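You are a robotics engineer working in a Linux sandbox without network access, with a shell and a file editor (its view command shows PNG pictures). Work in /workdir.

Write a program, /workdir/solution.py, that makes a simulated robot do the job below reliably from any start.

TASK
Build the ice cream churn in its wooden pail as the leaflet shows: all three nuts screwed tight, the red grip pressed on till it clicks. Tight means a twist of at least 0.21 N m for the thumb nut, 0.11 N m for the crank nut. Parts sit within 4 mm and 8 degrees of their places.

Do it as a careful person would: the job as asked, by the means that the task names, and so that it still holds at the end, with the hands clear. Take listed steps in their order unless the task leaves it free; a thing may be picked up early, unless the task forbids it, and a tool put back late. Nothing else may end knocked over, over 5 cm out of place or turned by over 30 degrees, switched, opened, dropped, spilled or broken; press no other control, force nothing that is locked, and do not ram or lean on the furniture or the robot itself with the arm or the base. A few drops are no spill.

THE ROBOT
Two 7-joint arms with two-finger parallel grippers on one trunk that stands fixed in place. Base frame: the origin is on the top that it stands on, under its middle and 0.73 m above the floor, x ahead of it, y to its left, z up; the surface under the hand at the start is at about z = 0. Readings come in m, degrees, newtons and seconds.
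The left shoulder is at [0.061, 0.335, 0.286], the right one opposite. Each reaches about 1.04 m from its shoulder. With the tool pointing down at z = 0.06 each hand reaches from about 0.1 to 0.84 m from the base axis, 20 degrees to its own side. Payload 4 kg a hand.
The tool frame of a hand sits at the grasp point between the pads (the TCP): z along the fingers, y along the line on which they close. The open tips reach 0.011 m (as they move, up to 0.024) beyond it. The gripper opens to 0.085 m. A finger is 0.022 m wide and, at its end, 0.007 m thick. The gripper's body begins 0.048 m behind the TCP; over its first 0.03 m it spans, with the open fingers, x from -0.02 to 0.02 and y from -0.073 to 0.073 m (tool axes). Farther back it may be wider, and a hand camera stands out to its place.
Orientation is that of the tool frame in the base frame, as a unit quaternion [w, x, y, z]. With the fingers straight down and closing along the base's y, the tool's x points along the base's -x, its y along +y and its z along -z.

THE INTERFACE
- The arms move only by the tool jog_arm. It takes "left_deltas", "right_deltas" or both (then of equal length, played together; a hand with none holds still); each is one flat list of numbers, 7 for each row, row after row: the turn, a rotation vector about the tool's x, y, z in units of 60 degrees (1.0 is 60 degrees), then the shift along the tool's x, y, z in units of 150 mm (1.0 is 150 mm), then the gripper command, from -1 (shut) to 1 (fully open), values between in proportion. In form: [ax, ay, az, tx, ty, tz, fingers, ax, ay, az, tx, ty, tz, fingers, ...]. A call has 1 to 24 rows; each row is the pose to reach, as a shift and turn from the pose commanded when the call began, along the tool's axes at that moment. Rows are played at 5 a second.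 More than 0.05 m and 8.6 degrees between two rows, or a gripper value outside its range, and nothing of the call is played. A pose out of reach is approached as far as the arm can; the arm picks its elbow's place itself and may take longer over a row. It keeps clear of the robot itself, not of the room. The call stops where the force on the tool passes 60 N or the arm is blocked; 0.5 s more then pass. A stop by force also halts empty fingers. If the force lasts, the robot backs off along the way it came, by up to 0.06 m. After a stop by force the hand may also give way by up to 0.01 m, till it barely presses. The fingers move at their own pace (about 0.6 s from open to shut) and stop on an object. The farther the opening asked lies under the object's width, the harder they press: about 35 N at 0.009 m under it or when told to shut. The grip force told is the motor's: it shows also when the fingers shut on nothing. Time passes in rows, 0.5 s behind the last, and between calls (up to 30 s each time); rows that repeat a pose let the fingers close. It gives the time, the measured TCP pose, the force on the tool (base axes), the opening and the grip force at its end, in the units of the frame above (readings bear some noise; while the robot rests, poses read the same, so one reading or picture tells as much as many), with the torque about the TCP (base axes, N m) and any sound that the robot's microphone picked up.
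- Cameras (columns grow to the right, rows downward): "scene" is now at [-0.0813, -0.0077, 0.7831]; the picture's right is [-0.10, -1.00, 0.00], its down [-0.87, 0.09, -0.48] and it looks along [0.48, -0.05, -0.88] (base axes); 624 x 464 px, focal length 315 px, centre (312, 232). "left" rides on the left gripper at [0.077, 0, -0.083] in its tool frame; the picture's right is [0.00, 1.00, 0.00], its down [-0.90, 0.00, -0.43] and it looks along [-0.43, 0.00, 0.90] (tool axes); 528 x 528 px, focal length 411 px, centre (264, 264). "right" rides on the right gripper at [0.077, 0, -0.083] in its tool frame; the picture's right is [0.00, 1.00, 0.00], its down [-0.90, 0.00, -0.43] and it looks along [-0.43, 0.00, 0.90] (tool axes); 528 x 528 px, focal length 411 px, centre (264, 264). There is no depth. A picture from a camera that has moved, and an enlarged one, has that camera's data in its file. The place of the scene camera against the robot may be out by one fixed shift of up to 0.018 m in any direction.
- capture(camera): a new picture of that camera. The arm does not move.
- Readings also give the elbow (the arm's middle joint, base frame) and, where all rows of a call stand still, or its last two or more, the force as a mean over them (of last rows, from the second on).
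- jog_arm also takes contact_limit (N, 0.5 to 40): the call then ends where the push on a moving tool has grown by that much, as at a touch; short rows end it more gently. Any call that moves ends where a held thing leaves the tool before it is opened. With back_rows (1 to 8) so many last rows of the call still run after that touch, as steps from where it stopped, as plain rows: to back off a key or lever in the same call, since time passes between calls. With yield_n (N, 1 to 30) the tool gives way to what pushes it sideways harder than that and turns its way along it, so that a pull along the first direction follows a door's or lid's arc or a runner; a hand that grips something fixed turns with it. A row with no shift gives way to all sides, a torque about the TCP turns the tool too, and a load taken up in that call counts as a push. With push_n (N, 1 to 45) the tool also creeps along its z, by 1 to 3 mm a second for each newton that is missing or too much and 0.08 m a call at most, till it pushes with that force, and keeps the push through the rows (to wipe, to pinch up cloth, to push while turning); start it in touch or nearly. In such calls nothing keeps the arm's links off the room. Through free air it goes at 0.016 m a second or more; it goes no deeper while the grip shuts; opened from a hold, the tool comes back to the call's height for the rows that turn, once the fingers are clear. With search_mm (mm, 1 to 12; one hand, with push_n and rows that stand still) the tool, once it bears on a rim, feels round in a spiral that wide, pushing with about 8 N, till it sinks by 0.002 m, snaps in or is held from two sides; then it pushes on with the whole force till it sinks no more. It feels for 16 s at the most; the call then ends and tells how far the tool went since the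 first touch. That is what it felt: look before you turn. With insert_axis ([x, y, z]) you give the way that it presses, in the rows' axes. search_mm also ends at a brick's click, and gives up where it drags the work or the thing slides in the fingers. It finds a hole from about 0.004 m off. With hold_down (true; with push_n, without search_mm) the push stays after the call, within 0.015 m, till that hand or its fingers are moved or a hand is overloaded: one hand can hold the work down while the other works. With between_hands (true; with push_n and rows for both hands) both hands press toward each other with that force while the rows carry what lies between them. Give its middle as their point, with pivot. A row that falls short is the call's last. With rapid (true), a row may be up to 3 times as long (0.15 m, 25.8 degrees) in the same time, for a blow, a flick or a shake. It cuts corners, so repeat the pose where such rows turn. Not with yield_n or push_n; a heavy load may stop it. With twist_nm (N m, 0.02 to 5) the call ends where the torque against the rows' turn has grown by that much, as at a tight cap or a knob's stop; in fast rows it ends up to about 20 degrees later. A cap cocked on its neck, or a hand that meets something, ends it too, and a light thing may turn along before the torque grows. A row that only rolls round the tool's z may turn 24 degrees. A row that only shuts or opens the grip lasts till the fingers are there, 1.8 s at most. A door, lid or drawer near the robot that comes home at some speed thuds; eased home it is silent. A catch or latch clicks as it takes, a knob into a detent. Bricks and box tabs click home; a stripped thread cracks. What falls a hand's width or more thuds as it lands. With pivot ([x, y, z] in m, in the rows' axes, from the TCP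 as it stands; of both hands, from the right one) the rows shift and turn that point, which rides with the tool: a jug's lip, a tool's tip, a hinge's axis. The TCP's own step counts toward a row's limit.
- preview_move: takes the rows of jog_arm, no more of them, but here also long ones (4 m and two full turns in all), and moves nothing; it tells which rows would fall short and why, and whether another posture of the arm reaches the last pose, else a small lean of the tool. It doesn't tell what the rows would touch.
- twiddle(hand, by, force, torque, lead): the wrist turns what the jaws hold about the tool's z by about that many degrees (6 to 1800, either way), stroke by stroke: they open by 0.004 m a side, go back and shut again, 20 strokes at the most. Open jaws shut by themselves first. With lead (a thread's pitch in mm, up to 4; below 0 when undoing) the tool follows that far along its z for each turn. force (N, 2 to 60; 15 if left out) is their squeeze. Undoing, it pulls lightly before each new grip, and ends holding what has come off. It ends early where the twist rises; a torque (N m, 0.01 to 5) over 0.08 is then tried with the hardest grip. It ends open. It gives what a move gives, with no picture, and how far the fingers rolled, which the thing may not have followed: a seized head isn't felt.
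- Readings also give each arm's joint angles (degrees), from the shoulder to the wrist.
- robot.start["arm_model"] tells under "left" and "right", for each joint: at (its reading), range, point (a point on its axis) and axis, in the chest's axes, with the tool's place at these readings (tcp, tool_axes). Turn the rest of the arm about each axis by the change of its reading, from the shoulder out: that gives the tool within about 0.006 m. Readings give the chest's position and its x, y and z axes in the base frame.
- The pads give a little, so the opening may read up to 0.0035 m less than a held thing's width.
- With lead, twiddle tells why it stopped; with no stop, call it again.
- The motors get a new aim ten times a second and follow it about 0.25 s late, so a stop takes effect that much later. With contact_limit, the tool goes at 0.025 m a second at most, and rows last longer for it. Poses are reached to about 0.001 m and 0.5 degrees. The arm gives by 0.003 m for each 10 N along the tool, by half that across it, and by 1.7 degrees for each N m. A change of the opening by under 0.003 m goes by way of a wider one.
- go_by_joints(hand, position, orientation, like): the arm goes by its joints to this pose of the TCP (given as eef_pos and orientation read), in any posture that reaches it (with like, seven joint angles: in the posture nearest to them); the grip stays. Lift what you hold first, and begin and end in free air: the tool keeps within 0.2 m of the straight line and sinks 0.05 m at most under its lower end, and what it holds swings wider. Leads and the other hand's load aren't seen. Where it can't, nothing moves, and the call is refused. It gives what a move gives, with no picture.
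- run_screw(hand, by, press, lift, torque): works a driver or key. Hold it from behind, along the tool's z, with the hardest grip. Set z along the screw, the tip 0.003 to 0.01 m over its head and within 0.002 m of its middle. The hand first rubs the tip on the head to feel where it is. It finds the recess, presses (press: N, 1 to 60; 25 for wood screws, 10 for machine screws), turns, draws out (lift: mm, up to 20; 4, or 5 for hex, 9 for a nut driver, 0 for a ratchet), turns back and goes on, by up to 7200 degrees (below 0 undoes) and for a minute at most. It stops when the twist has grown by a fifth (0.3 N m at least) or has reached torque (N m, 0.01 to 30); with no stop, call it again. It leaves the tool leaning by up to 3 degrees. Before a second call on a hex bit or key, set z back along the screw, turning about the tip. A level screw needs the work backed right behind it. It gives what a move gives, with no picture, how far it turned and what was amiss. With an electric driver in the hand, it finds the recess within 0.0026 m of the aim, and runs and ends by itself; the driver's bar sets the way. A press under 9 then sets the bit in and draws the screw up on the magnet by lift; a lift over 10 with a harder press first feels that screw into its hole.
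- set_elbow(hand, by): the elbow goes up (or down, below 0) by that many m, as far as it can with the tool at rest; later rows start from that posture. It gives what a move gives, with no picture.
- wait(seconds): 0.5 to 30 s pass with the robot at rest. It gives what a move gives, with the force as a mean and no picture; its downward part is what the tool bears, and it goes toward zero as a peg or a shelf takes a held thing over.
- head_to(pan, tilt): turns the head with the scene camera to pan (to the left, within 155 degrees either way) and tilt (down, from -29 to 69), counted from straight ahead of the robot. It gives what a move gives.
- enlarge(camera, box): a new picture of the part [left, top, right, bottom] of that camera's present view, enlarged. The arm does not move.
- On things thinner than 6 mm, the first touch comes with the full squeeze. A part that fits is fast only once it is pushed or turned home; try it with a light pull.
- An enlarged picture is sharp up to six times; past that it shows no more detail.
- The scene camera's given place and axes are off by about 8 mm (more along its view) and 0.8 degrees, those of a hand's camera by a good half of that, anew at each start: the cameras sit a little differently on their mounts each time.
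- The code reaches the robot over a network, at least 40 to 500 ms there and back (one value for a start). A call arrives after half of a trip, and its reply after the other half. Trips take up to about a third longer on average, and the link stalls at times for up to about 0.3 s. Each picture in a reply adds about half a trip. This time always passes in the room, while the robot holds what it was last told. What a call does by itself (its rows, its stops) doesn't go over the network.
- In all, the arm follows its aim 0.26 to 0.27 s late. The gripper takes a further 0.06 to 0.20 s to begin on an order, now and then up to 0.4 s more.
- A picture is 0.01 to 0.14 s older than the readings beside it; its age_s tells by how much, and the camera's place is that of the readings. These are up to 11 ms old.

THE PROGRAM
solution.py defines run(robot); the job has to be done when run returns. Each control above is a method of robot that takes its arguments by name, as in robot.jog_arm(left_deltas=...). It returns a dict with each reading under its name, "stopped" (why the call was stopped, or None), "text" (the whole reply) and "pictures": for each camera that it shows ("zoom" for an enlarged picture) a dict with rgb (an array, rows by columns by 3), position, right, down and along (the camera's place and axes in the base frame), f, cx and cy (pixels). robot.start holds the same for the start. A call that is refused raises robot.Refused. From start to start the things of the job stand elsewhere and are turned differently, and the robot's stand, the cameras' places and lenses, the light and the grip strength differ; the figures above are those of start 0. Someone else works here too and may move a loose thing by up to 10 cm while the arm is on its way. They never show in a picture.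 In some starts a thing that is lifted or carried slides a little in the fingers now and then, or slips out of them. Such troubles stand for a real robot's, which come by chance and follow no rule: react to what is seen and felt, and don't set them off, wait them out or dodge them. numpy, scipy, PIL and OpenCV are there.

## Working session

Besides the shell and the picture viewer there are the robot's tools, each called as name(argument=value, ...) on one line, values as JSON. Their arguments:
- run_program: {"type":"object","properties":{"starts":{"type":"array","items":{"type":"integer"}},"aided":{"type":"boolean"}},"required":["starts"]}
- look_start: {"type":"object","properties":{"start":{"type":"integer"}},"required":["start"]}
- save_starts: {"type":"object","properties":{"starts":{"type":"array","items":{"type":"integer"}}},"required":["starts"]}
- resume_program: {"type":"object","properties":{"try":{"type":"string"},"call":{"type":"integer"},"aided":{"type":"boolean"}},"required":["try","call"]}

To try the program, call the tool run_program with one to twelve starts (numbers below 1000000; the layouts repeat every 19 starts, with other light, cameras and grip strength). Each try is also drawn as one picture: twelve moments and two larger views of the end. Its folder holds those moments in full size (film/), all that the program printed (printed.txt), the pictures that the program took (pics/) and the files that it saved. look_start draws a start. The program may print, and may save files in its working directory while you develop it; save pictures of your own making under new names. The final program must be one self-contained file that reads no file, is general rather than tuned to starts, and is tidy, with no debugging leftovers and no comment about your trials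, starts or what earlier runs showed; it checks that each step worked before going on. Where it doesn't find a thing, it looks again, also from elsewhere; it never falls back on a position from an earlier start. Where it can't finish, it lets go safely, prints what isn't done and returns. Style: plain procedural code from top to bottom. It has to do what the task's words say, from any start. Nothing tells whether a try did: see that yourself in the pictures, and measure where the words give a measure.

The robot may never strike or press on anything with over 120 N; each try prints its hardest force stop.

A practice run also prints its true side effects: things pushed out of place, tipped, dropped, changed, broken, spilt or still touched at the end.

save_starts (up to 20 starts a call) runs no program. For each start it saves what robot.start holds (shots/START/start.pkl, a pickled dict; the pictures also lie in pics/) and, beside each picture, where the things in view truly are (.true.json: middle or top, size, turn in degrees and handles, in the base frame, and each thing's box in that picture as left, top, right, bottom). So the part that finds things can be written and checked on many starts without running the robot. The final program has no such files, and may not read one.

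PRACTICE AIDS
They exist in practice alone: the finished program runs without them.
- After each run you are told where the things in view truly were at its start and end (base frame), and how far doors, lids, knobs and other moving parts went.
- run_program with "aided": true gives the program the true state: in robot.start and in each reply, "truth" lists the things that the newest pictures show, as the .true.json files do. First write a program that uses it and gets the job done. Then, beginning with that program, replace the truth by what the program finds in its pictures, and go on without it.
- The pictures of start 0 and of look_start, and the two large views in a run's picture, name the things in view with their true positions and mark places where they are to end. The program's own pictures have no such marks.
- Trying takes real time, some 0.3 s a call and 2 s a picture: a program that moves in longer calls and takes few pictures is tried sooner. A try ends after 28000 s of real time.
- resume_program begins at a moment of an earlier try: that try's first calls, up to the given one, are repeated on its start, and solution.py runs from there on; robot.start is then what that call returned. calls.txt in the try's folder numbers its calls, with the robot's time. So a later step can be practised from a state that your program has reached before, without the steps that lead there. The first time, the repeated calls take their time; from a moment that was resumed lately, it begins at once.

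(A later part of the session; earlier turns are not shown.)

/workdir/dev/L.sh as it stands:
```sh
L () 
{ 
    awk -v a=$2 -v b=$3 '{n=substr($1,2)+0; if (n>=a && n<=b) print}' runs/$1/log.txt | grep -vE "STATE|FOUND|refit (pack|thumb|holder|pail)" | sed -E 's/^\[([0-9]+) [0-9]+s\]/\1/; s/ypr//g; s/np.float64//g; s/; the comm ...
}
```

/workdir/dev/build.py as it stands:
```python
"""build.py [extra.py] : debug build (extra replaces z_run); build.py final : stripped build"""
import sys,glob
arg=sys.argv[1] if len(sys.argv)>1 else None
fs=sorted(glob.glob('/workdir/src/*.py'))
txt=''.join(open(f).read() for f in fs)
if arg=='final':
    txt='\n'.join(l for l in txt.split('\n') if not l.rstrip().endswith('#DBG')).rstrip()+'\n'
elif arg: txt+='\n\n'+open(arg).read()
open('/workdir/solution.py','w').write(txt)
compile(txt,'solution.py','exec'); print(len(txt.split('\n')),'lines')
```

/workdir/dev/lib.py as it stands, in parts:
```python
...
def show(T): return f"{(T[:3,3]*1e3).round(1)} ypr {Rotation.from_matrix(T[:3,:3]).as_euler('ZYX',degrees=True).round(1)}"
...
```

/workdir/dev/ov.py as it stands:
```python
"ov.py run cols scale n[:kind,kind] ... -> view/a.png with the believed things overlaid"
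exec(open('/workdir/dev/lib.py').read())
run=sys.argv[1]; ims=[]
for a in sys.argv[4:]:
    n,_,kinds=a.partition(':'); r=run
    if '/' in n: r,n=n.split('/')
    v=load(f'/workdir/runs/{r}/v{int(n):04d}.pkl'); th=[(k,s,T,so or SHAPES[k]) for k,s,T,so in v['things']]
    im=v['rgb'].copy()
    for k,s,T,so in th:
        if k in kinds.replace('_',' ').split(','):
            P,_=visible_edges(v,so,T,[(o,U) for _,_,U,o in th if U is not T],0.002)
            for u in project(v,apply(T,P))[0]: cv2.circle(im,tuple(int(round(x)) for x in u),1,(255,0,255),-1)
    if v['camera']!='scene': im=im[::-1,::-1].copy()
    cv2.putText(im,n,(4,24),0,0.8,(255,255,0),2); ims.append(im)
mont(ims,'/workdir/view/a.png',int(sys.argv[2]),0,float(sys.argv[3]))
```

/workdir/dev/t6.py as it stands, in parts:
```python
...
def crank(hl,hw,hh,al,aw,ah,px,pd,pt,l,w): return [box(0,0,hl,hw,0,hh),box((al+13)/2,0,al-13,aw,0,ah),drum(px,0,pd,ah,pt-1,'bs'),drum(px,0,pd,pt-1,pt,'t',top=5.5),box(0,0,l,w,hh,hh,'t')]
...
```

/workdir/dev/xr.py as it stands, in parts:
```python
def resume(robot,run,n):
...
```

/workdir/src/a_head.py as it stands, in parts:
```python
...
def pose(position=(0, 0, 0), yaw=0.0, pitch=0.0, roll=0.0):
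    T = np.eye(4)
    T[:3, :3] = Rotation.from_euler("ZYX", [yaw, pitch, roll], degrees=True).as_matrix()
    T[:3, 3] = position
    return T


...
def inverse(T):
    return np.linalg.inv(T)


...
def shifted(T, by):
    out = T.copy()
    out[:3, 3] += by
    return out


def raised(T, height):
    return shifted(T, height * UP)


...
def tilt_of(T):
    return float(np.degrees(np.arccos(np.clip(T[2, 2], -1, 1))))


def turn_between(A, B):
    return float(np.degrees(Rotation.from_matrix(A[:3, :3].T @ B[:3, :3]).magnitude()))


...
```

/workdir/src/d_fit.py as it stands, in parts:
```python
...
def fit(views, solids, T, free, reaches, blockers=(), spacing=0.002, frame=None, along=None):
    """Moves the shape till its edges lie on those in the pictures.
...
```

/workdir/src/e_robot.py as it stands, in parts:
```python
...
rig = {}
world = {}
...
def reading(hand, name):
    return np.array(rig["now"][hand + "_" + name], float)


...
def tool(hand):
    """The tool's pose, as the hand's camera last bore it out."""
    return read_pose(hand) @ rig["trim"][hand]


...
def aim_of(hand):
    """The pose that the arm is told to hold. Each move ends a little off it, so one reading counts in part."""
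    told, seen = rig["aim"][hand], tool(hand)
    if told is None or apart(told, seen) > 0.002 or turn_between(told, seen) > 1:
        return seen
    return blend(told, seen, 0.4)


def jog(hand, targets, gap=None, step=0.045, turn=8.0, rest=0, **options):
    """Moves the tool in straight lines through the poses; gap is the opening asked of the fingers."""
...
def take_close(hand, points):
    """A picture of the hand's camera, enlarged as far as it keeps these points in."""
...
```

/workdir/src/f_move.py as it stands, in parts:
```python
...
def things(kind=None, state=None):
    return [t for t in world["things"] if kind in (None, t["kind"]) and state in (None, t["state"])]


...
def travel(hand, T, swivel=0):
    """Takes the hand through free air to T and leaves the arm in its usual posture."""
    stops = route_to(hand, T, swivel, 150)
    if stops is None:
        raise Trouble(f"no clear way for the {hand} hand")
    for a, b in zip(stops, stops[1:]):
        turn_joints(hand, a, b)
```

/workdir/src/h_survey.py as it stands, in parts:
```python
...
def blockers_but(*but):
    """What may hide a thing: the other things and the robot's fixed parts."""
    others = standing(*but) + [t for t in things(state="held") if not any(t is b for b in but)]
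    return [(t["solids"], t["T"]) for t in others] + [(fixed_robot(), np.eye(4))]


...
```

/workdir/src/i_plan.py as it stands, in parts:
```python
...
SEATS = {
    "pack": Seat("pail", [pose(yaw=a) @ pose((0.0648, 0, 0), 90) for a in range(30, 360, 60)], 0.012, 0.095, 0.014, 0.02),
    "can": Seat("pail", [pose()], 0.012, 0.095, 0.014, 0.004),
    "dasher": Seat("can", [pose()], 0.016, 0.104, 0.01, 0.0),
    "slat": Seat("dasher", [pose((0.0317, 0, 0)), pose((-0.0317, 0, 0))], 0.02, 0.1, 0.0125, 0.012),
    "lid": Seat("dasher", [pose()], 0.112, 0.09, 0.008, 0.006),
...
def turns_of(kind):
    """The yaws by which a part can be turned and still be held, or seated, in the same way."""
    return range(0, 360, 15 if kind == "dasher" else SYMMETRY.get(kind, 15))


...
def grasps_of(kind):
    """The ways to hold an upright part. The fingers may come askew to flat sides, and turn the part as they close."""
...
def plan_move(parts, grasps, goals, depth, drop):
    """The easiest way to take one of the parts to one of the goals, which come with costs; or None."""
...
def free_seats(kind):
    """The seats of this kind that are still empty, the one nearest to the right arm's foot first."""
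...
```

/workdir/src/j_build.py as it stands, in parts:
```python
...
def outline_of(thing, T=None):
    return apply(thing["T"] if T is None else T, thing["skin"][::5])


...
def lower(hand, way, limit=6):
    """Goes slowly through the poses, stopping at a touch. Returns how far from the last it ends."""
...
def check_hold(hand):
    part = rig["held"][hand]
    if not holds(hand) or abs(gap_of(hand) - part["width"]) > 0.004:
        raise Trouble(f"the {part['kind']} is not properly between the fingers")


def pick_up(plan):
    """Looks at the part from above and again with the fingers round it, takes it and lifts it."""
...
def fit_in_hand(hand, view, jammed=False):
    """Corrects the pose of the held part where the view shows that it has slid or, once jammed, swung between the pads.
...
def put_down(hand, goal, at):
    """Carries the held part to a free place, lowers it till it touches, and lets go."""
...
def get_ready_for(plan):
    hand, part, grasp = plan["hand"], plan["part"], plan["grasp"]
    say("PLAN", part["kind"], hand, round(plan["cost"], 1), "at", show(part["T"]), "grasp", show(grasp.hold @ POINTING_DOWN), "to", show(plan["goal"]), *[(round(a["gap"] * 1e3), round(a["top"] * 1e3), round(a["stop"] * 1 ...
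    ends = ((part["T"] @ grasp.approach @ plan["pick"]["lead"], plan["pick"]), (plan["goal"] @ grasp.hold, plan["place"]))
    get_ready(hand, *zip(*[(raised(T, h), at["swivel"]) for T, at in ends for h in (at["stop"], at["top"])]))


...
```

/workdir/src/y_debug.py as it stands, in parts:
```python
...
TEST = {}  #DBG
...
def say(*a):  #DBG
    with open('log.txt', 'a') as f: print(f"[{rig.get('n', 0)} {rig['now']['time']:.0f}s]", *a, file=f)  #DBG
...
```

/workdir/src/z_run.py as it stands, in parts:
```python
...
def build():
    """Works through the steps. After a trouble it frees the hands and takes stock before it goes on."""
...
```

```bash
cd /workdir; rm -f view/a.png; python3 dev/ov.py 042_start118 3 0.8 495:dasher 498:dasher 501:dasher 510:crank,dasher 512:crank,dasher 516:crank,dasher; . dev/L.sh; L 043_start121 0 1000 165 | grep -E "hint|close [a-z]|PLAN|TROUBLE|turn [a-z]|short|SWUNG|SLID|refused|DRAG"
```

```text
191 PLAN pack right 4.4 at [ 363. -490.8 0. ] [83.3 0. 0. ] grasp [-6.2 0. 96.3] [ -0. -15. 0.] to [ 261.2 -343.3 12. ] [150.1 0. 0. ] (46, 112, 0, 0, 0.0) (30, 194,
205 short 0.9
208 PLAN pack right 4.4 at [ 372.3 -346.5 0. ] [91.2 0. 0. ] grasp [-6.2 0. 96.3] [ -0. -15. 0.] to [ 261.7 -455.9 12. ] [-149.6 0. 0. ] (46, 112, 0, 0, 0.0) (30, 18
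220 short 0.8
223 PLAN pack right 10.3 at [ 59.5 -434.2 0. ] [163.9 0. 0. ] grasp [ 0. 10.9 91.9] [-90. -30. 0.] to [ 293.9 -400.2 12. ] [-90.3 0. 0. ] (70, 112, 0, 0, 2.2) (54, 1
238 short 1.0
241 PLAN can right 4.7 at [ 84.6 -191.9 0. ] [0. 0. 0.] grasp [ 47.4 12.1 114.9] [-90. -30. 0.] to [ 229.3 -399.8 12. ] [-149.7 0. 0. ] (28, 80, 0, 0, 0.5) (9, 194, 
257 short 85.5
259 SLID
260 short 0.7
263 PLAN dasher right 2.0 at [ 365.7 -210.8 0. ] [85.5 0. 0. ] grasp [ 6.1 -1.6 158.5] [165. -15. 0.] to [ 228.8 -399.6 16. ] [-14.7 0. 0. ] (38, 112, 0, 0, 0.0) (22
276 short 0.1
279 PLAN slat right 5.8 at [268.6 -90.4 8. ] [8. 0. 0.] grasp [ -2.5 0. 104.2] [180. -0. 0.] to [ 258.4 -408.3 20. ] [-15.1 0. 0. ] (29, 112, 0, 0, 1.1) (10, 202, 0,
291 short 0.7
307 PLAN slat right 5.3 at [262.9 -50.9 8. ] [8. 0. 0.] grasp [ -2.5 0. 104.2] [180. -0. 0.] to [ 258.3 -412.4 20. ] [-23.1 0. 0. ] (29, 80, 0, 0, 0.3) (10, 202, 0, 
319 SLID
322 short 0.7
325 PLAN lid right 2.6 at [ 72.9 -613.2 0. ] [0. 0. 0.] grasp [ -0. -11.8 40. ] [ 90. -30. 0.] to [ 229.9 -399.2 112. ] [65.5 0. 0. ] (53, 80, 0, 0, 0.0) (37, 110, 0
339 short 0.4
342 PLAN bridge right 2.9 at [ 309.5 -565.9 0. ] [9.4 0. 0. ] grasp [ 0. -0. 25.3] [180. -0. 0.] to [ 229. -399.8 150. ] [-89.8 0. 0. ] (62, 198, 0, 0, 0.0) (46, 72,
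349 TROUBLE the bridge is not properly between the fingers
357 hint bridge 0.99 [ 317.7 -596. 0. ] [-169.9 0. 0. ]
364 close bridge v 360 1.0 [ 317.8 -595.6 0. ] [-169.9 0. 0. ]
364 PLAN bridge right 2.9 at [ 317.8 -595.6 0. ] [-169.9 0. 0. ] grasp [-0. 0. 25.3] [-0. -0. 0.] to [ 229.4 -399.8 150. ] [89.9 0. 0. ] (62, 198, 0, 0, 0.0) (46, 72
376 short 6.9
379 short 0.8
382 PLAN thumb nut left 3.5 at [ -13.4 -188.4 0. ] [-0. 0. 0.] grasp [-0. 0. 28.6] [-15. 0. -0.] to [ 229.6 -298.9 172.3] [164.9 0. 0. ] (54, 80, 0, 0, 0.5) (38, 50,
390 TROUBLE the thumb nut is not properly between the fingers
403 hint thumb nut 0.72 [ -15.7 -199.9 13.9] [168. -65.6 -91.4]
410 close thumb nut v 406 0.83 [ -15.9 -199.9 14.4] [-103.9 90. 0. ]
410 PLAN thumb nut right 15.5 at [ -15.9 -199.9 14.4] [ 76.1 -90. 0. ] grasp [15.3 -0. 3.2] [ -0. -60. 180.] to [ 141.9 -643. 14.4] [ -0. -90. 0.] (54, 80, 0, 0, 4.0
431 PLAN thumb nut right 9.7 at [ 140.8 -641.1 14.4] [ -0.1 -90. 0. ] grasp [11.4 -0. 24.8] [-0. 45. 0.] to [ 305. -618. 0.] [-120. 0. 0.] (54, 80, 0, 0, 0.1) (38, 1
439 refused go_by_joints right [-75. 36. -0. 89. -30. 90. 145.] [array([-116., 36., 3., 127., -53., 55., -17.]), array([ 1., -16., 1., 95., 0., 101., 0.])] it found 
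448 PLAN thumb nut right 1.4 at [ 304.9 -620.7 0. ] [-120. 0. 0.] grasp [ 1.6 5.9 27.8] [-105. -15. 0.] to [ 229. -299.3 172.3] [-60. 0. 0.] (54, 80, 0, 0, 0.0) (38,
460 short 3.2
463 short -0.0
466 PLAN thumb nut right 8.1 at [ 13.4 -98.4 0. ] [0. 0. 0.] grasp [-14.5 -8.4 26. ] [ 30. -45. 0.] to [ 228.3 -500.6 172.3] [60.2 0. 0. ] (54, 80, 0, 0, 4.2) (38, 5
486 short 0.5
611 PLAN bush right 2.8 at [369.5 -78.2 0. ] [0. 0. 0.] grasp [ 4.3 4.3 36.5] [-135. -15. 0.] to [ 228.9 -399.1 152.5] [-69.3 0. 0. ] (54, 80, 0, 0, 0.0) (38, 70, 2,
623 short 0.2
635 turn dasher v 629 0
635 PLAN crank right 2.7 at [ 434.4 -795.8 0. ] [168.1 0. 0. ] grasp [-0. 0. 26.9] [ 0. -0. 0.] to [ 228.3 -399.1 171.5] [155.7 0. 0. ] (50, 80, 0, 0, 0.0) (34, 50, 
647 short -1.2
650 PLAN crank nut right 1.1 at [ 248.8 -762.3 0. ] [0. 0. 0.] grasp [ 0. -0. 28.7] [120. -0. 0.] to [ 228.4 -399.2 193.5] [35.7 0. 0. ] (52, 80, 0, 0, 0.0) (36, 50,
662 short -0.2
747 turn crank v 747 0
759 turn crank v 759 6
771 turn crank v 771 0
771 PLAN grip right 5.0 at [ 1.2 -397.3 0. ] [0. 0. 0.] grasp [-12. -12. 38.] [ 45. -45. 0.] to [ 225.8 -335. 180.5] [165.7 0. 0. ] (48, 80, 0, 0, 1.2) (32, 57, 0, 0
787 short 12.2
791 short 7.7
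793 SLID
795 short 19.9
799 short 15.7
800 TROUBLE the grip does not go in
821 PLAN grip right 4.9 at [ -0.5 -397.9 0. ] [0. 0. 0.] grasp [-12. -12. 38.] [ 45. -45. 0.] to [ 225.8 -335.6 180.5] [165.5 0. 0. ] (48, 80, 0, 0, 1.0) (32, 57, 0,
837 short 15.1
839 SLID
841 short 18.3
845 short 14.9
849 short 32.2
850 TROUBLE the grip does not go in
871 PLAN grip right 4.9 at [ 0. -397.8 0. ] [0. 0. 0.] grasp [-12. -12. 38.] [ 45. -45. 0.] to [ 234.9 -334.7 180.5] [173.4 0. 0. ] (48, 80, 0, 0, 1.1) (32, 57, 0, 0
888 short -0.5
```

View /workdir/view/a.png

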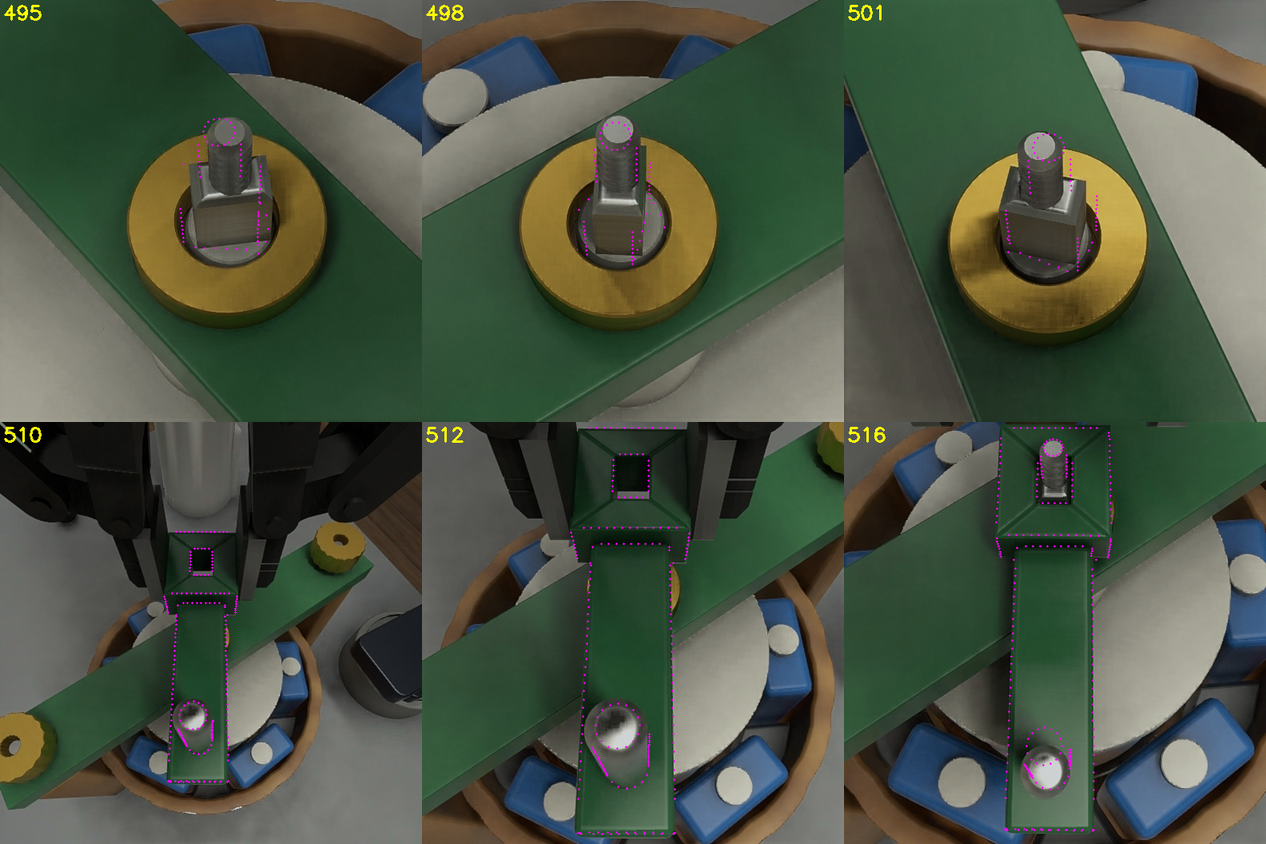

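```bash
cd /workdir; . dev/L.sh; L 043_start121 771 900 175 | grep -v "refit\|swing v" | head -70; for d in runs/03[5-9]* runs/04[1-3]*; do [ -f $d/log.txt ] && awk -v d=$d '/PLAN grip (right|left)/{p=1; s=$0; sub(/.*grasp/,"",s); sub(/ to .*/,"",s); sub(/.*ypr/,"",s); printf "%s %s |", d, s; next} p&&/ short /{printf " %s", $NF} p&&/seated v/{printf " seated %s\n", $NF; p=0} p&&/TROUBLE|PLAN/{printf " T\n"; p=0}' $d/log.txt; done | tr -s ' '
```

```text
771 turn crank v 771 0
771 PLAN grip right 5.0 at [ 1.2 -397.3 0. ] [0. 0. 0.] grasp [-12. -12. 38.] [ 45. -45. 0.] to [ 225.8 -335. 180.5] [165.7 0. 0. ] (48, 80, 0, 0, 1.2) (32, 57, 0, 0, 0.0)
776 lower 80 ends [-0.3 1.4 -0.1] F [ 0.4 -1.1 -0.3] False
778 closed gap 24.8 force 42.0 [ 0.1 -1.4 -0.4] [ 0. 0.1 -0.2]
783 in hand v 783 [ 0. 0. -0.4] [-0. 0. -0.] 0.78
785 in hand v 785 [ 0. -0. -0.3] [ 0. 0. -0.] 0.76
786 < jog_arm {'contact_limit': 6} stopped in row 11 (right hand): the force on the tool changed by as much as was asked
786 lower 49 ends [-0.7 -0.4 31.7] F [-0.3 -0.1 -0.6] True
787 < jog_arm {'push_n': 6, 'search_mm': 3, 'insert_axis': [0.7059922655237288, 0.0003373124033870132, 0.7082194626251217]} the right tool went since the first touch: [-0.0005
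787 short 12.2
789 in hand v 789 [ 0.1 0. -0. ] [0. 0. 0.] 1.0
790 < jog_arm {'contact_limit': 6} stopped in row 11 (right hand): the force on the tool changed by as much as was asked
790 lower 49 ends [-0.8 1.1 31.1] F [-0.3 -1.3 -1. ] True
791 < jog_arm {'push_n': 6, 'search_mm': 3, 'insert_axis': [0.7101854428398813, -0.0014596209402893995, 0.7040131435456536]} the right tool went since the first touch: [-0.001
791 short 7.7
793 in hand v 793 [0. 0. 0.1] [-0. -4.2 0. ] 0.87
793 SLID
794 < jog_arm {'contact_limit': 6} stopped in row 10 (right hand): the force on the tool changed by as much as was asked
794 lower 50 ends [ 0.2 -0. 31.8] F [-0.6 2. 3.1] True
795 < jog_arm {'push_n': 6, 'search_mm': 3, 'insert_axis': [0.654177515609884, 0.004282550725371794, 0.7563289217197529]} the right tool went since the first touch: [-0.0001, 
795 short 19.9
797 in hand v 797 [-0.1 0. 0.1] [-0. 0. 0.] 0.97
798 < jog_arm {'contact_limit': 6} stopped in row 10 (right hand): the force on the tool changed by as much as was asked
798 lower 50 ends [-0.5 0.8 31.7] F [-0.2 0.1 0.1] True
799 < jog_arm {'push_n': 6, 'search_mm': 3, 'insert_axis': [0.6535128825339199, 0.0017178768668150385, 0.7569134437049435]} the right tool went since the first touch: [-0.0019
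799 short 15.7
800 TROUBLE the grip does not go in
808 in hand v 808 [-0.1 -0. 0.3] [-0. 0. -0.] 1.0
810 < jog_arm {'contact_limit': 4} stopped in row 20 (right hand): the force on the tool changed by as much as was asked
810 lower 39 ends [0.1 0.2 5. ] F [0.6 0.1 0.7] True
820 leg right [-21. -2. -0. 95. -14. 98. 128.] [-33. -2. -12. 94. -14. 98. 129.]
821 PLAN grip right 4.9 at [ -0.5 -397.9 0. ] [0. 0. 0.] grasp [-12. -12. 38.] [ 45. -45. 0.] to [ 225.8 -335.6 180.5] [165.5 0. 0. ] (48, 80, 0, 0, 1.0) (32, 57, 0, 0, 0.0)
826 lower 80 ends [ 0.9 1.1 -0.4] F [-1.4 -0.3 0.9] False
828 closed gap 24.4 force 42.1 [ 0.4 -0.2 -1.1] [ 0.2 0.2 -0.1]
833 in hand v 833 [ 0. -0. -0.3] [-0. 0. -0.] 0.76
835 in hand v 835 [ 0. -0. -0.2] [0. 0. 0.] 0.85
836 < jog_arm {'contact_limit': 6} stopped in row 11 (right hand): the force on the tool changed by as much as was asked
836 lower 49 ends [ 0.9 0.4 33.9] F [0.3 0.2 1.9] True
837 < jog_arm {'push_n': 6, 'search_mm': 3, 'insert_axis': [0.7055250526805218, 0.0012940392672263095, 0.7086837979681219]} the right tool went since the first touch: [0.0, 0.
837 short 15.1
839 in hand v 839 [0. 0. 0.2] [-0. -3.9 0. ] 0.87
839 SLID
840 < jog_arm {'contact_limit': 6} stopped in row 9 (right hand): the force on the tool changed by as much as was asked
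840 lower 50 ends [ 0.1 0.7 34.4] F [-0.6 0.1 1.5] True
841 < jog_arm {'push_n': 6, 'search_mm': 3, 'insert_axis': [0.6582497406238221, 0.0002847190431340449, 0.7527995735278667]} the right tool went since the first touch: [-0.0011
841 short 18.3
843 in hand v 843 [-0. 0. -0.1] [0. 0. 0.] 0.97
844 < jog_arm {'contact_limit': 6} stopped in row 11 (right hand): the force on the tool changed by as much as was asked
844 lower 50 ends [-0. -0.6 33.6] F [0. 0. 0.1] True
845 < jog_arm {'push_n': 6, 'search_mm': 3, 'insert_axis': [0.6531973101440561, 0.0028745284833116046, 0.7571822839360206]} the right tool went since the first touch: [0.0004,
845 short 14.9
847 in hand v 847 [-0. 0. -0.1] [0. 0. 0.] 0.96
848 < jog_arm {'contact_limit': 6} stopped in row 10 (right hand): the force on the tool changed by as much as was asked
848 lower 50 ends [ 0.5 0.8 34.9] F [-0.4 0.3 1.3] True
849 < jog_arm {'push_n': 6, 'search_mm': 3, 'insert_axis': [0.6544307179193765, -0.0002540820622568374, 0.7561219285841633]} the right tool went since the first touch: [0.0, -
849 short 32.2
850 TROUBLE the grip does not go in
858 in hand v 858 [ 0.1 -0. -0.2] [-0. 0. 0.] 0.98
860 < jog_arm {'contact_limit': 4} stopped in row 21 (right hand): the force on the tool changed by as much as was asked
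860 lower 39 ends [0.6 0.9 4.6] F [-0.8 -0.4 0.9] True
871 PLAN grip right 4.9 at [ 0. -397.8 0. ] [0. 0. 0.] grasp [-12. -12. 38.] [ 45. -45. 0.] to [ 234.9 -334.7 180.5] [173.4 0. 0. ] (48, 80, 0, 0, 1.1) (32, 57, 0, 0, 0.0)
875 lower 80 ends [-0. 1.1 -0.6] F [0.9 0.2 0. ] False
877 closed gap 24.1 force 41.4 [-0.4 -0.7 0.1] [ 0. -0.2 -0. ]
884 in hand v 884 [ 0.1 -0. -0.2] [0. 0. 0.] 0.99
886 in hand v 886 [ 0.1 -0. -0.1] [0. 0. 0.] 1.0
887 < jog_arm {'contact_limit': 6} stopped in row 13 (right hand): the force on the tool changed by as much as was asked
887 lower 50 ends [-0.4 1.6 31. ] F [-0.1 0.3 -1.5] True
888 < jog_arm {'push_n': 6, 'search_mm': 3, 'insert_axis': [0.7065257724785631, -2.0976884667469818e-05, 0.7076873125777653]} the right tool went since the first touch: [0.000
888 short -0.5
891 seated v 891 [-0.3 0. 0.1] [0. 0.3 0.4] 0.98
runs/035_start57 [135. -15. 0.] | 0.2 seated 0.92
runs/035_start62 [105. -0. 0.] | 2.7 seated 0.89
runs/035_start68 [120. -0. 0.] | T
runs/035_start68 [120. -0. 0.] | 0.6 seated 0.95
runs/036_start78 [ 90. -15. 0.] | -1.2 seated 0.94
runs/036_start79 [180. -30. 0.] | -0.9 seated 0.98
runs/036_start88 [180. -0. 0.] | 30.1 29.1 -3.1 seated 0.94
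runs/036_start91 [ 90. -15. 0.] | 32.3 31.0 -2.9 seated 0.95
runs/036_start92 [-120. -15. 0.] | 10.1 31.5 -3.0 seated 0.96
runs/036_start93 [150. -0. -0.] | -0.3 seated 0.95
runs/036_start94 [120. -15. 0.] | -0.3 seated 0.98
runs/037_start86 [180. -0. 0.] | -0.9 seated 0.94
runs/038_start71 [90. -0. 0.] | -0.9 seated 0.88
runs/039_start77 [180. -0. 0.] | 30.4 29.0 21.0 19.5 T
runs/039_start77 [180. -0. 0.] | 31.5 30.8 -0.2 seated 0.89
runs/039_start80 [180. -0. 0.] | 18.7 28.1 -4.2 seated 0.96
runs/039_start82 [120. -0. 0.] | 30.7 28.7 -2.9 seated 0.93
runs/039_start84 [120. -0. 0.] | 31.0 31.3 -0.7 seated 0.96
runs/039_start99 [180. -0. 0.] | 28.5 29.6 -4.0 seated 0.95
runs/041_start114 [135. -15. 0.] | -1.0 seated 0.91
runs/041_start122 [120. -0. 0.] | 8.1 -1.4 seated 0.94
runs/041_start123 [165. 0. 0.] | -1.9 seated 0.92
runs/041_start127 [165. 30. 0.] | 2.2 seated 1.0
runs/041_start132 [120. -15. 0.] | -0.8 seated 0.93
runs/042_start118 [180. -0. 0.] | 14.3 -4.1 seated 0.94
runs/043_start121 [ 45. -45. 0.] | 12.2 7.7 19.9 15.7 T
runs/043_start121 [ 45. -45. 0.] | 15.1 18.3 14.9 32.2 T
runs/043_start121 [ 45. -45. 0.] | -0.5 seated 0.98
```

```bash
cd /workdir; rm -f view/a.png; ls runs/043_start121/v07[7-9]*.pkl runs/043_start121/v08[0-5]*.pkl | xargs -n1 basename | tr '\n' ' '; python3 dev/ov.py 043_start121 4 0.7 783:grip,crank 785:grip,crank 789:grip,crank 793:grip,crank 797:grip,crank 833:grip,crank 835:grip,crank 839:grip,crank 2>&1 | tail -1
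```

```text
v0771.pkl v0775.pkl v0777.pkl v0783.pkl v0785.pkl v0789.pkl v0793.pkl v0797.pkl v0801.pkl v0807.pkl v0808.pkl v0813.pkl v0817.pkl v0819.pkl v0821.pkl v0825.pkl v0827.pkl v0833.pkl v0835.pkl v0839.pkl v0843.pkl v0847.pkl v0851.pkl v0857.pkl v0858.pkl 
```

View /workdir/view/a.png

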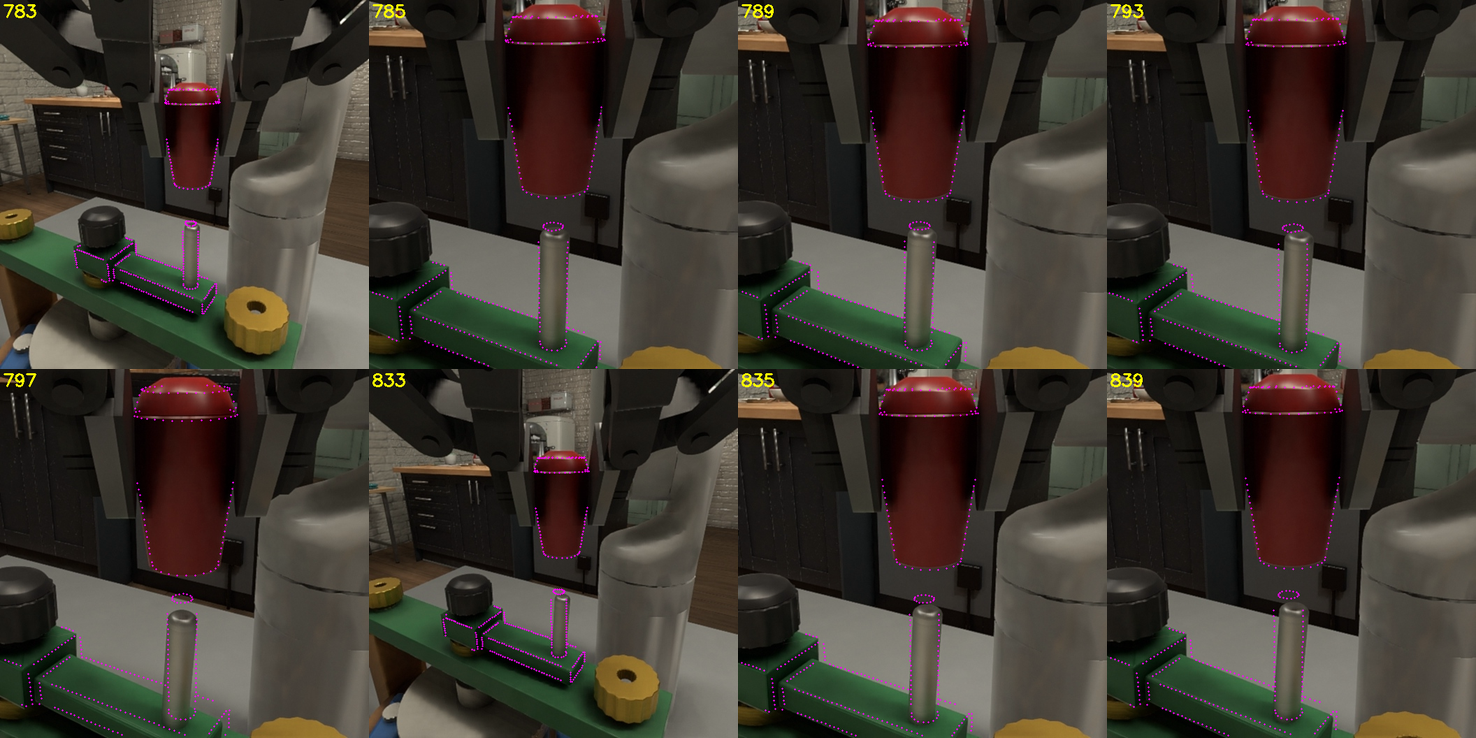

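```bash
cd /workdir; grep -E "^\[(78[0-9]|79[0-9]|83[0-9]|84[0-9]|88[0-9]) " runs/043_start121/log.txt | grep -E "refit crank|first touch" | sed -E "s/.*insert_axis': \[[^]]*\]\}//" | cut -c1-330; grep -h -B3 -A12 "PLAN grip" runs/042_start118/log.txt | grep -E "refit crank|in hand" ; grep -A22 "PLAN grip" runs/042_start118/log.txt | grep -E "first touch|lower|short|refit crank" | sed -E "s/.*insert_axis': \[[^]]*\]\}//" | cut -c1-330
```

```text
[785 2179s]   refit crank v 785 [-0.67 -0.15] -1.0 sup 0.76 seen 0.68
 the right tool went since the first touch: [-0.0005, -0.0002, -0.007] | stopped in row 2 (right hand): it sank and bears again, or is held from two sides; the commanded pose is now the measured one
[789 2193s]   refit crank v 789 [ 0.41 -0.55] 0.9 sup 0.68 seen 0.68
 the right tool went since the first touch: [-0.0017, 0.0006, -0.0061] | stopped in row 2 (right hand): it sank and bears again, or is held from two sides; the commanded pose is now the measured one
[793 2206s]   refit crank v 793 [-0.25  0.47] -0.1 sup 0.7 seen 0.68
 the right tool went since the first touch: [-0.0001, 0.0011, -0.0094] | stopped in row 2 (right hand): it sank and bears again, or is held from two sides; the commanded pose is now the measured one
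[797 2214s]   refit crank v 797 [ 2.39 -0.28] 0.7 sup 0.57 seen 0.69
 the right tool went since the first touch: [-0.0019, -0.0007, -0.0059] | stopped in row 2 (right hand): it sank and bears again, or is held from two sides; the commanded pose is now the measured one
[835 2312s]   refit crank v 835 [0.16 0.57] -1.6 sup 0.65 seen 0.67
 the right tool went since the first touch: [0.0, 0.0015, -0.0165] | stopped in row 2 (right hand): it sank and bears again, or is held from two sides; the commanded pose is now the measured one
[839 2324s]   refit crank v 839 [-0.59  0.65] -2.4 sup 0.61 seen 0.68
 the right tool went since the first touch: [-0.0011, 0.0018, -0.014] | stopped in row 2 (right hand): it sank and bears again, or is held from two sides; the commanded pose is now the measured one
[843 2335s]   refit crank v 843 [1.8  0.21] -1.0 sup 0.65 seen 0.7
 the right tool went since the first touch: [0.0004, 0.0005, -0.0059] | stopped in row 2 (right hand): it sank and bears again, or is held from two sides; the commanded pose is now the measured one
[847 2348s]   refit crank v 847 [-0.28 -0.26] -2.3 sup 0.68 seen 0.71
 the right tool went since the first touch: [0.0, -0.0027, -0.0005]
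[886 2455s]   refit crank v 886 [ 0.35 -3.16] 5.9 sup 0.79 seen 0.75
 the right tool went since the first touch: [0.0007, -0.0016, -0.0207] | heard: snap | stopped in row 2 (right hand): it sank and bears again, or is held from two sides; the commanded pose is now the measured one
[640 1697s]   refit crank v 640 [-0.84  0.54] 0.5 sup 0.95 seen 0.82
[650 1720s]   in hand v 650 [ 0.2 -0.  -0. ] ypr [0. 0. 0.] 0.97
[652 1721s]   in hand v 652 [ 0.2 -0.   0.1] ypr [ 0.  0. -0.] 0.94
[652 1721s]   refit crank v 652 [-0.43 -0.63] 0.2 sup 0.86 seen 0.45
[644 1711s]   lower 80 ends [0.3 0.4 0.2] F [-0.8  0.1  0.5] False
[652 1721s]   refit crank v 652 [-0.43 -0.63] 0.2 sup 0.86 seen 0.45
[653 1726s]   lower 50 ends [ 0.9  0.6 21.6] F [1.5 0.1 1.5] True
 the right tool went since the first touch: [0.0003, 0.0041, -0.005] | stopped in row 2 (right hand): it sank and bears again, or is held from two sides; the commanded pose is now the measured one
[654 1733s]   short 14.3
[656 1734s]   refit crank v 656 [-0.49 -0.24] 1.6 sup 0.83 seen 0.46
[657 1738s]   lower 50 ends [ 0.5  1.2 30.3] F [0.4 0.2 0.5] True
 the right tool went since the first touch: [0.0022, 0.0009, -0.0171] | heard: snap | stopped in row 2 (right hand): it sank and bears again, or is held from two sides; the commanded pose is now the measured one
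[658 1745s]   short -4.1
```

```bash
cd /workdir; cat dev/xr.py > dev/x_grip.py; cat >> dev/x_grip.py <<'E'

class Done(Exception): pass
_seat=seat
def seat(kind):
    if kind=='grip': raise Done
    _seat(kind)
def trials(pitches, offsets):
    part=things('grip')[0]; crank=things('crank')[0]; seat_=SEATS['grip']
    S=free_seats('grip')[0]
    grasps=[g for g in grasps_of('grip') if round(180-tilt_of(g.hold)) in pitches]
    plan=plan_move([part],grasps,[(S@pose(yaw=t),0) for t in turns_of('grip')],seat_.first,0)
    if plan is None: return say('NO PLAN',pitches)
    get_ready_for(plan); pick_up(plan); hand=plan['hand']; at=plan['place']
    def target(h,off=(0,0)):
        G=shifted(plan['goal'],(free_seats('grip')[0]-plan['goal'])[:3,3]+crank['T'][:3,:3]@np.r_[off,0]/1e3)
        return raised(G,h)@inverse(part['in_hand'])
    travel(hand,target(at['top']),at['swivel'])
    for off in offsets:
        jog(hand,[target(0.0475)],step=0.02)
        view=take_close(hand,np.vstack([outline_of(part),outline_of(crank)]))
        fit_in_hand(hand,view,True)
        T,sup=fit([view],crank['solids'],crank['T'],(0.0005,0.0005,0.0003,0,0,0.1),(0.005,0.003,0.0015,0.001),blockers_but(crank))
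        say('TRIAL',off,'crank moved',show(inverse(crank['T'])@T),round(sup,2)); crank['T']=T
        def rep(m,r=None):
            d=crank['T'][:3,:3].T@(tool(hand)@part['in_hand']-target(0)@part['in_hand'])[:3,3]*1e3
            say('   TRIAL',m,d.round(1),'turn',round(turn_between(tool(hand),target(0)),1),'F',(crank['T'][:3,:3].T@reading(hand,'wrist_force')).round(1),r and r['stopped'])
            return d[2]
        lower(hand,[target(0.0475,off),target(0.012,off)])
        z=rep('lowered')
        for k in range(4):
            if z<17: break
            r=jog(hand,[],rest=3,push_n=4,yield_n=1,insert_axis=(-tool(hand)[2,:3]).tolist()); rig['aim'][hand]=None
            z=rep('pushed',r)
        if world['clicked']: say('TRIAL clicked'); raise Done
        jog(hand,[raised(aim_of(hand),0.0475-z/1e3)],step=0.004)
        check_hold(hand)
    put_down(hand,*part['origin'])
def run(robot):
    resume(robot,'041_start118',452); TEST['t0']=rig['now']['time']
    try: build()
    except Done: pass
    try:
        trials((0,),[(0,0),(1.5,0),(-1.5,0),(0,1.5),(0,-1.5),(3,0),(-3,0),(0,3),(4.5,0)])
        trials((45,),[(0,0),(1.5,0),(-1.5,0),(0,1.5),(0,-1.5),(3,0),(-3,0),(0,3)])
    except (Done,Trouble) as e: say('TRIAL ends',e)
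E
python3 dev/build.py dev/x_grip.py
```

```text
2705 lines
```

resume_program(try="041_start118", call=452)

```text
start 118: the program ran to its end; ended at 1984 s after 346 calls; force stops 0; side effects: none; picture: runs/044_start118/film.png
truly, at the start (base frame, m): churn pail middle [0.189, -0.055, 0.089], turned 8.0 degrees; freezer pack middle [0.347, -0.044, 0.048], turned 108.0 degrees; freezer pack middle [0.405, 0.02, 0.048], turned -122.0 degrees; freezer pack middle [0.361, -0.128, 0.048], turned 5.0 degrees; freezer pack middle [0.424, -0.14, 0.048], turned 123.0 degrees; freezer pack middle [0.464, -0.029, 0.048], turned -69.0 degrees; freezer pack middle [0.559, 0.242, 0.048], turned 20.0 degrees; scraper slat middle [0.397, 0.289, 0.054], turned -22.0 degrees; scraper slat middle [0.382, 0.252, 0.054], turned -22.0 degrees; churn can middle [0.22, 0.138, 0.054], turned 91.0 degrees; churn dasher middle [0.41, 0.141, 0.093], turned -70.0 degrees; can lid middle [0.338, -0.346, 0.014], turned -73.0 degrees; churn bridge middle [0.284, -0.217, 0.008], turned -1.0 degrees; bearing bush middle [0.147, 0.365, 0.01], turned 176.0 degrees; thumb nut middle [0.313, 0.146, 0.009], turned 179.0 degrees; thumb nut middle [0.005, 0.107, 0.009], turned -6.0 degrees
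truly, at the end (base frame, m): churn pail middle [0.188, -0.057, 0.089], turned 8.0 degrees; freezer pack middle [0.239, -0.016, 0.06], turned -52.0 degrees; freezer pack middle [0.137, -0.096, 0.06], turned -51.0 degrees; freezer pack middle [0.197, -0.122, 0.06], turned 7.0 degrees; freezer pack middle [0.128, -0.033, 0.06], turned -112.0 degrees; freezer pack middle [0.247, -0.081, 0.06], turned -112.0 degrees; freezer pack middle [0.179, 0.008, 0.06], turned 7.0 degrees; churn can middle [0.187, -0.057, 0.066], turned 56.0 degrees; can lid middle [0.187, -0.057, 0.126], turned -7.0 degrees; churn bridge middle [0.187, -0.057, 0.158], turned 8.0 degrees; churn crank middle [0.219, -0.054, 0.194], turned 5.0 degrees; thumb nut middle [0.088, -0.071, 0.174], turned -178.0 degrees; thumb nut middle [0.288, -0.043, 0.174], turned -63.0 degrees; crank nut middle [0.189, -0.057, 0.2], turned 63.0 degrees; crank grip middle [0.462, -0.325, 0.023], turned 44.0 degrees; crock lid middle [0.37, -0.607, 0.014], turned -90.0 degrees
```

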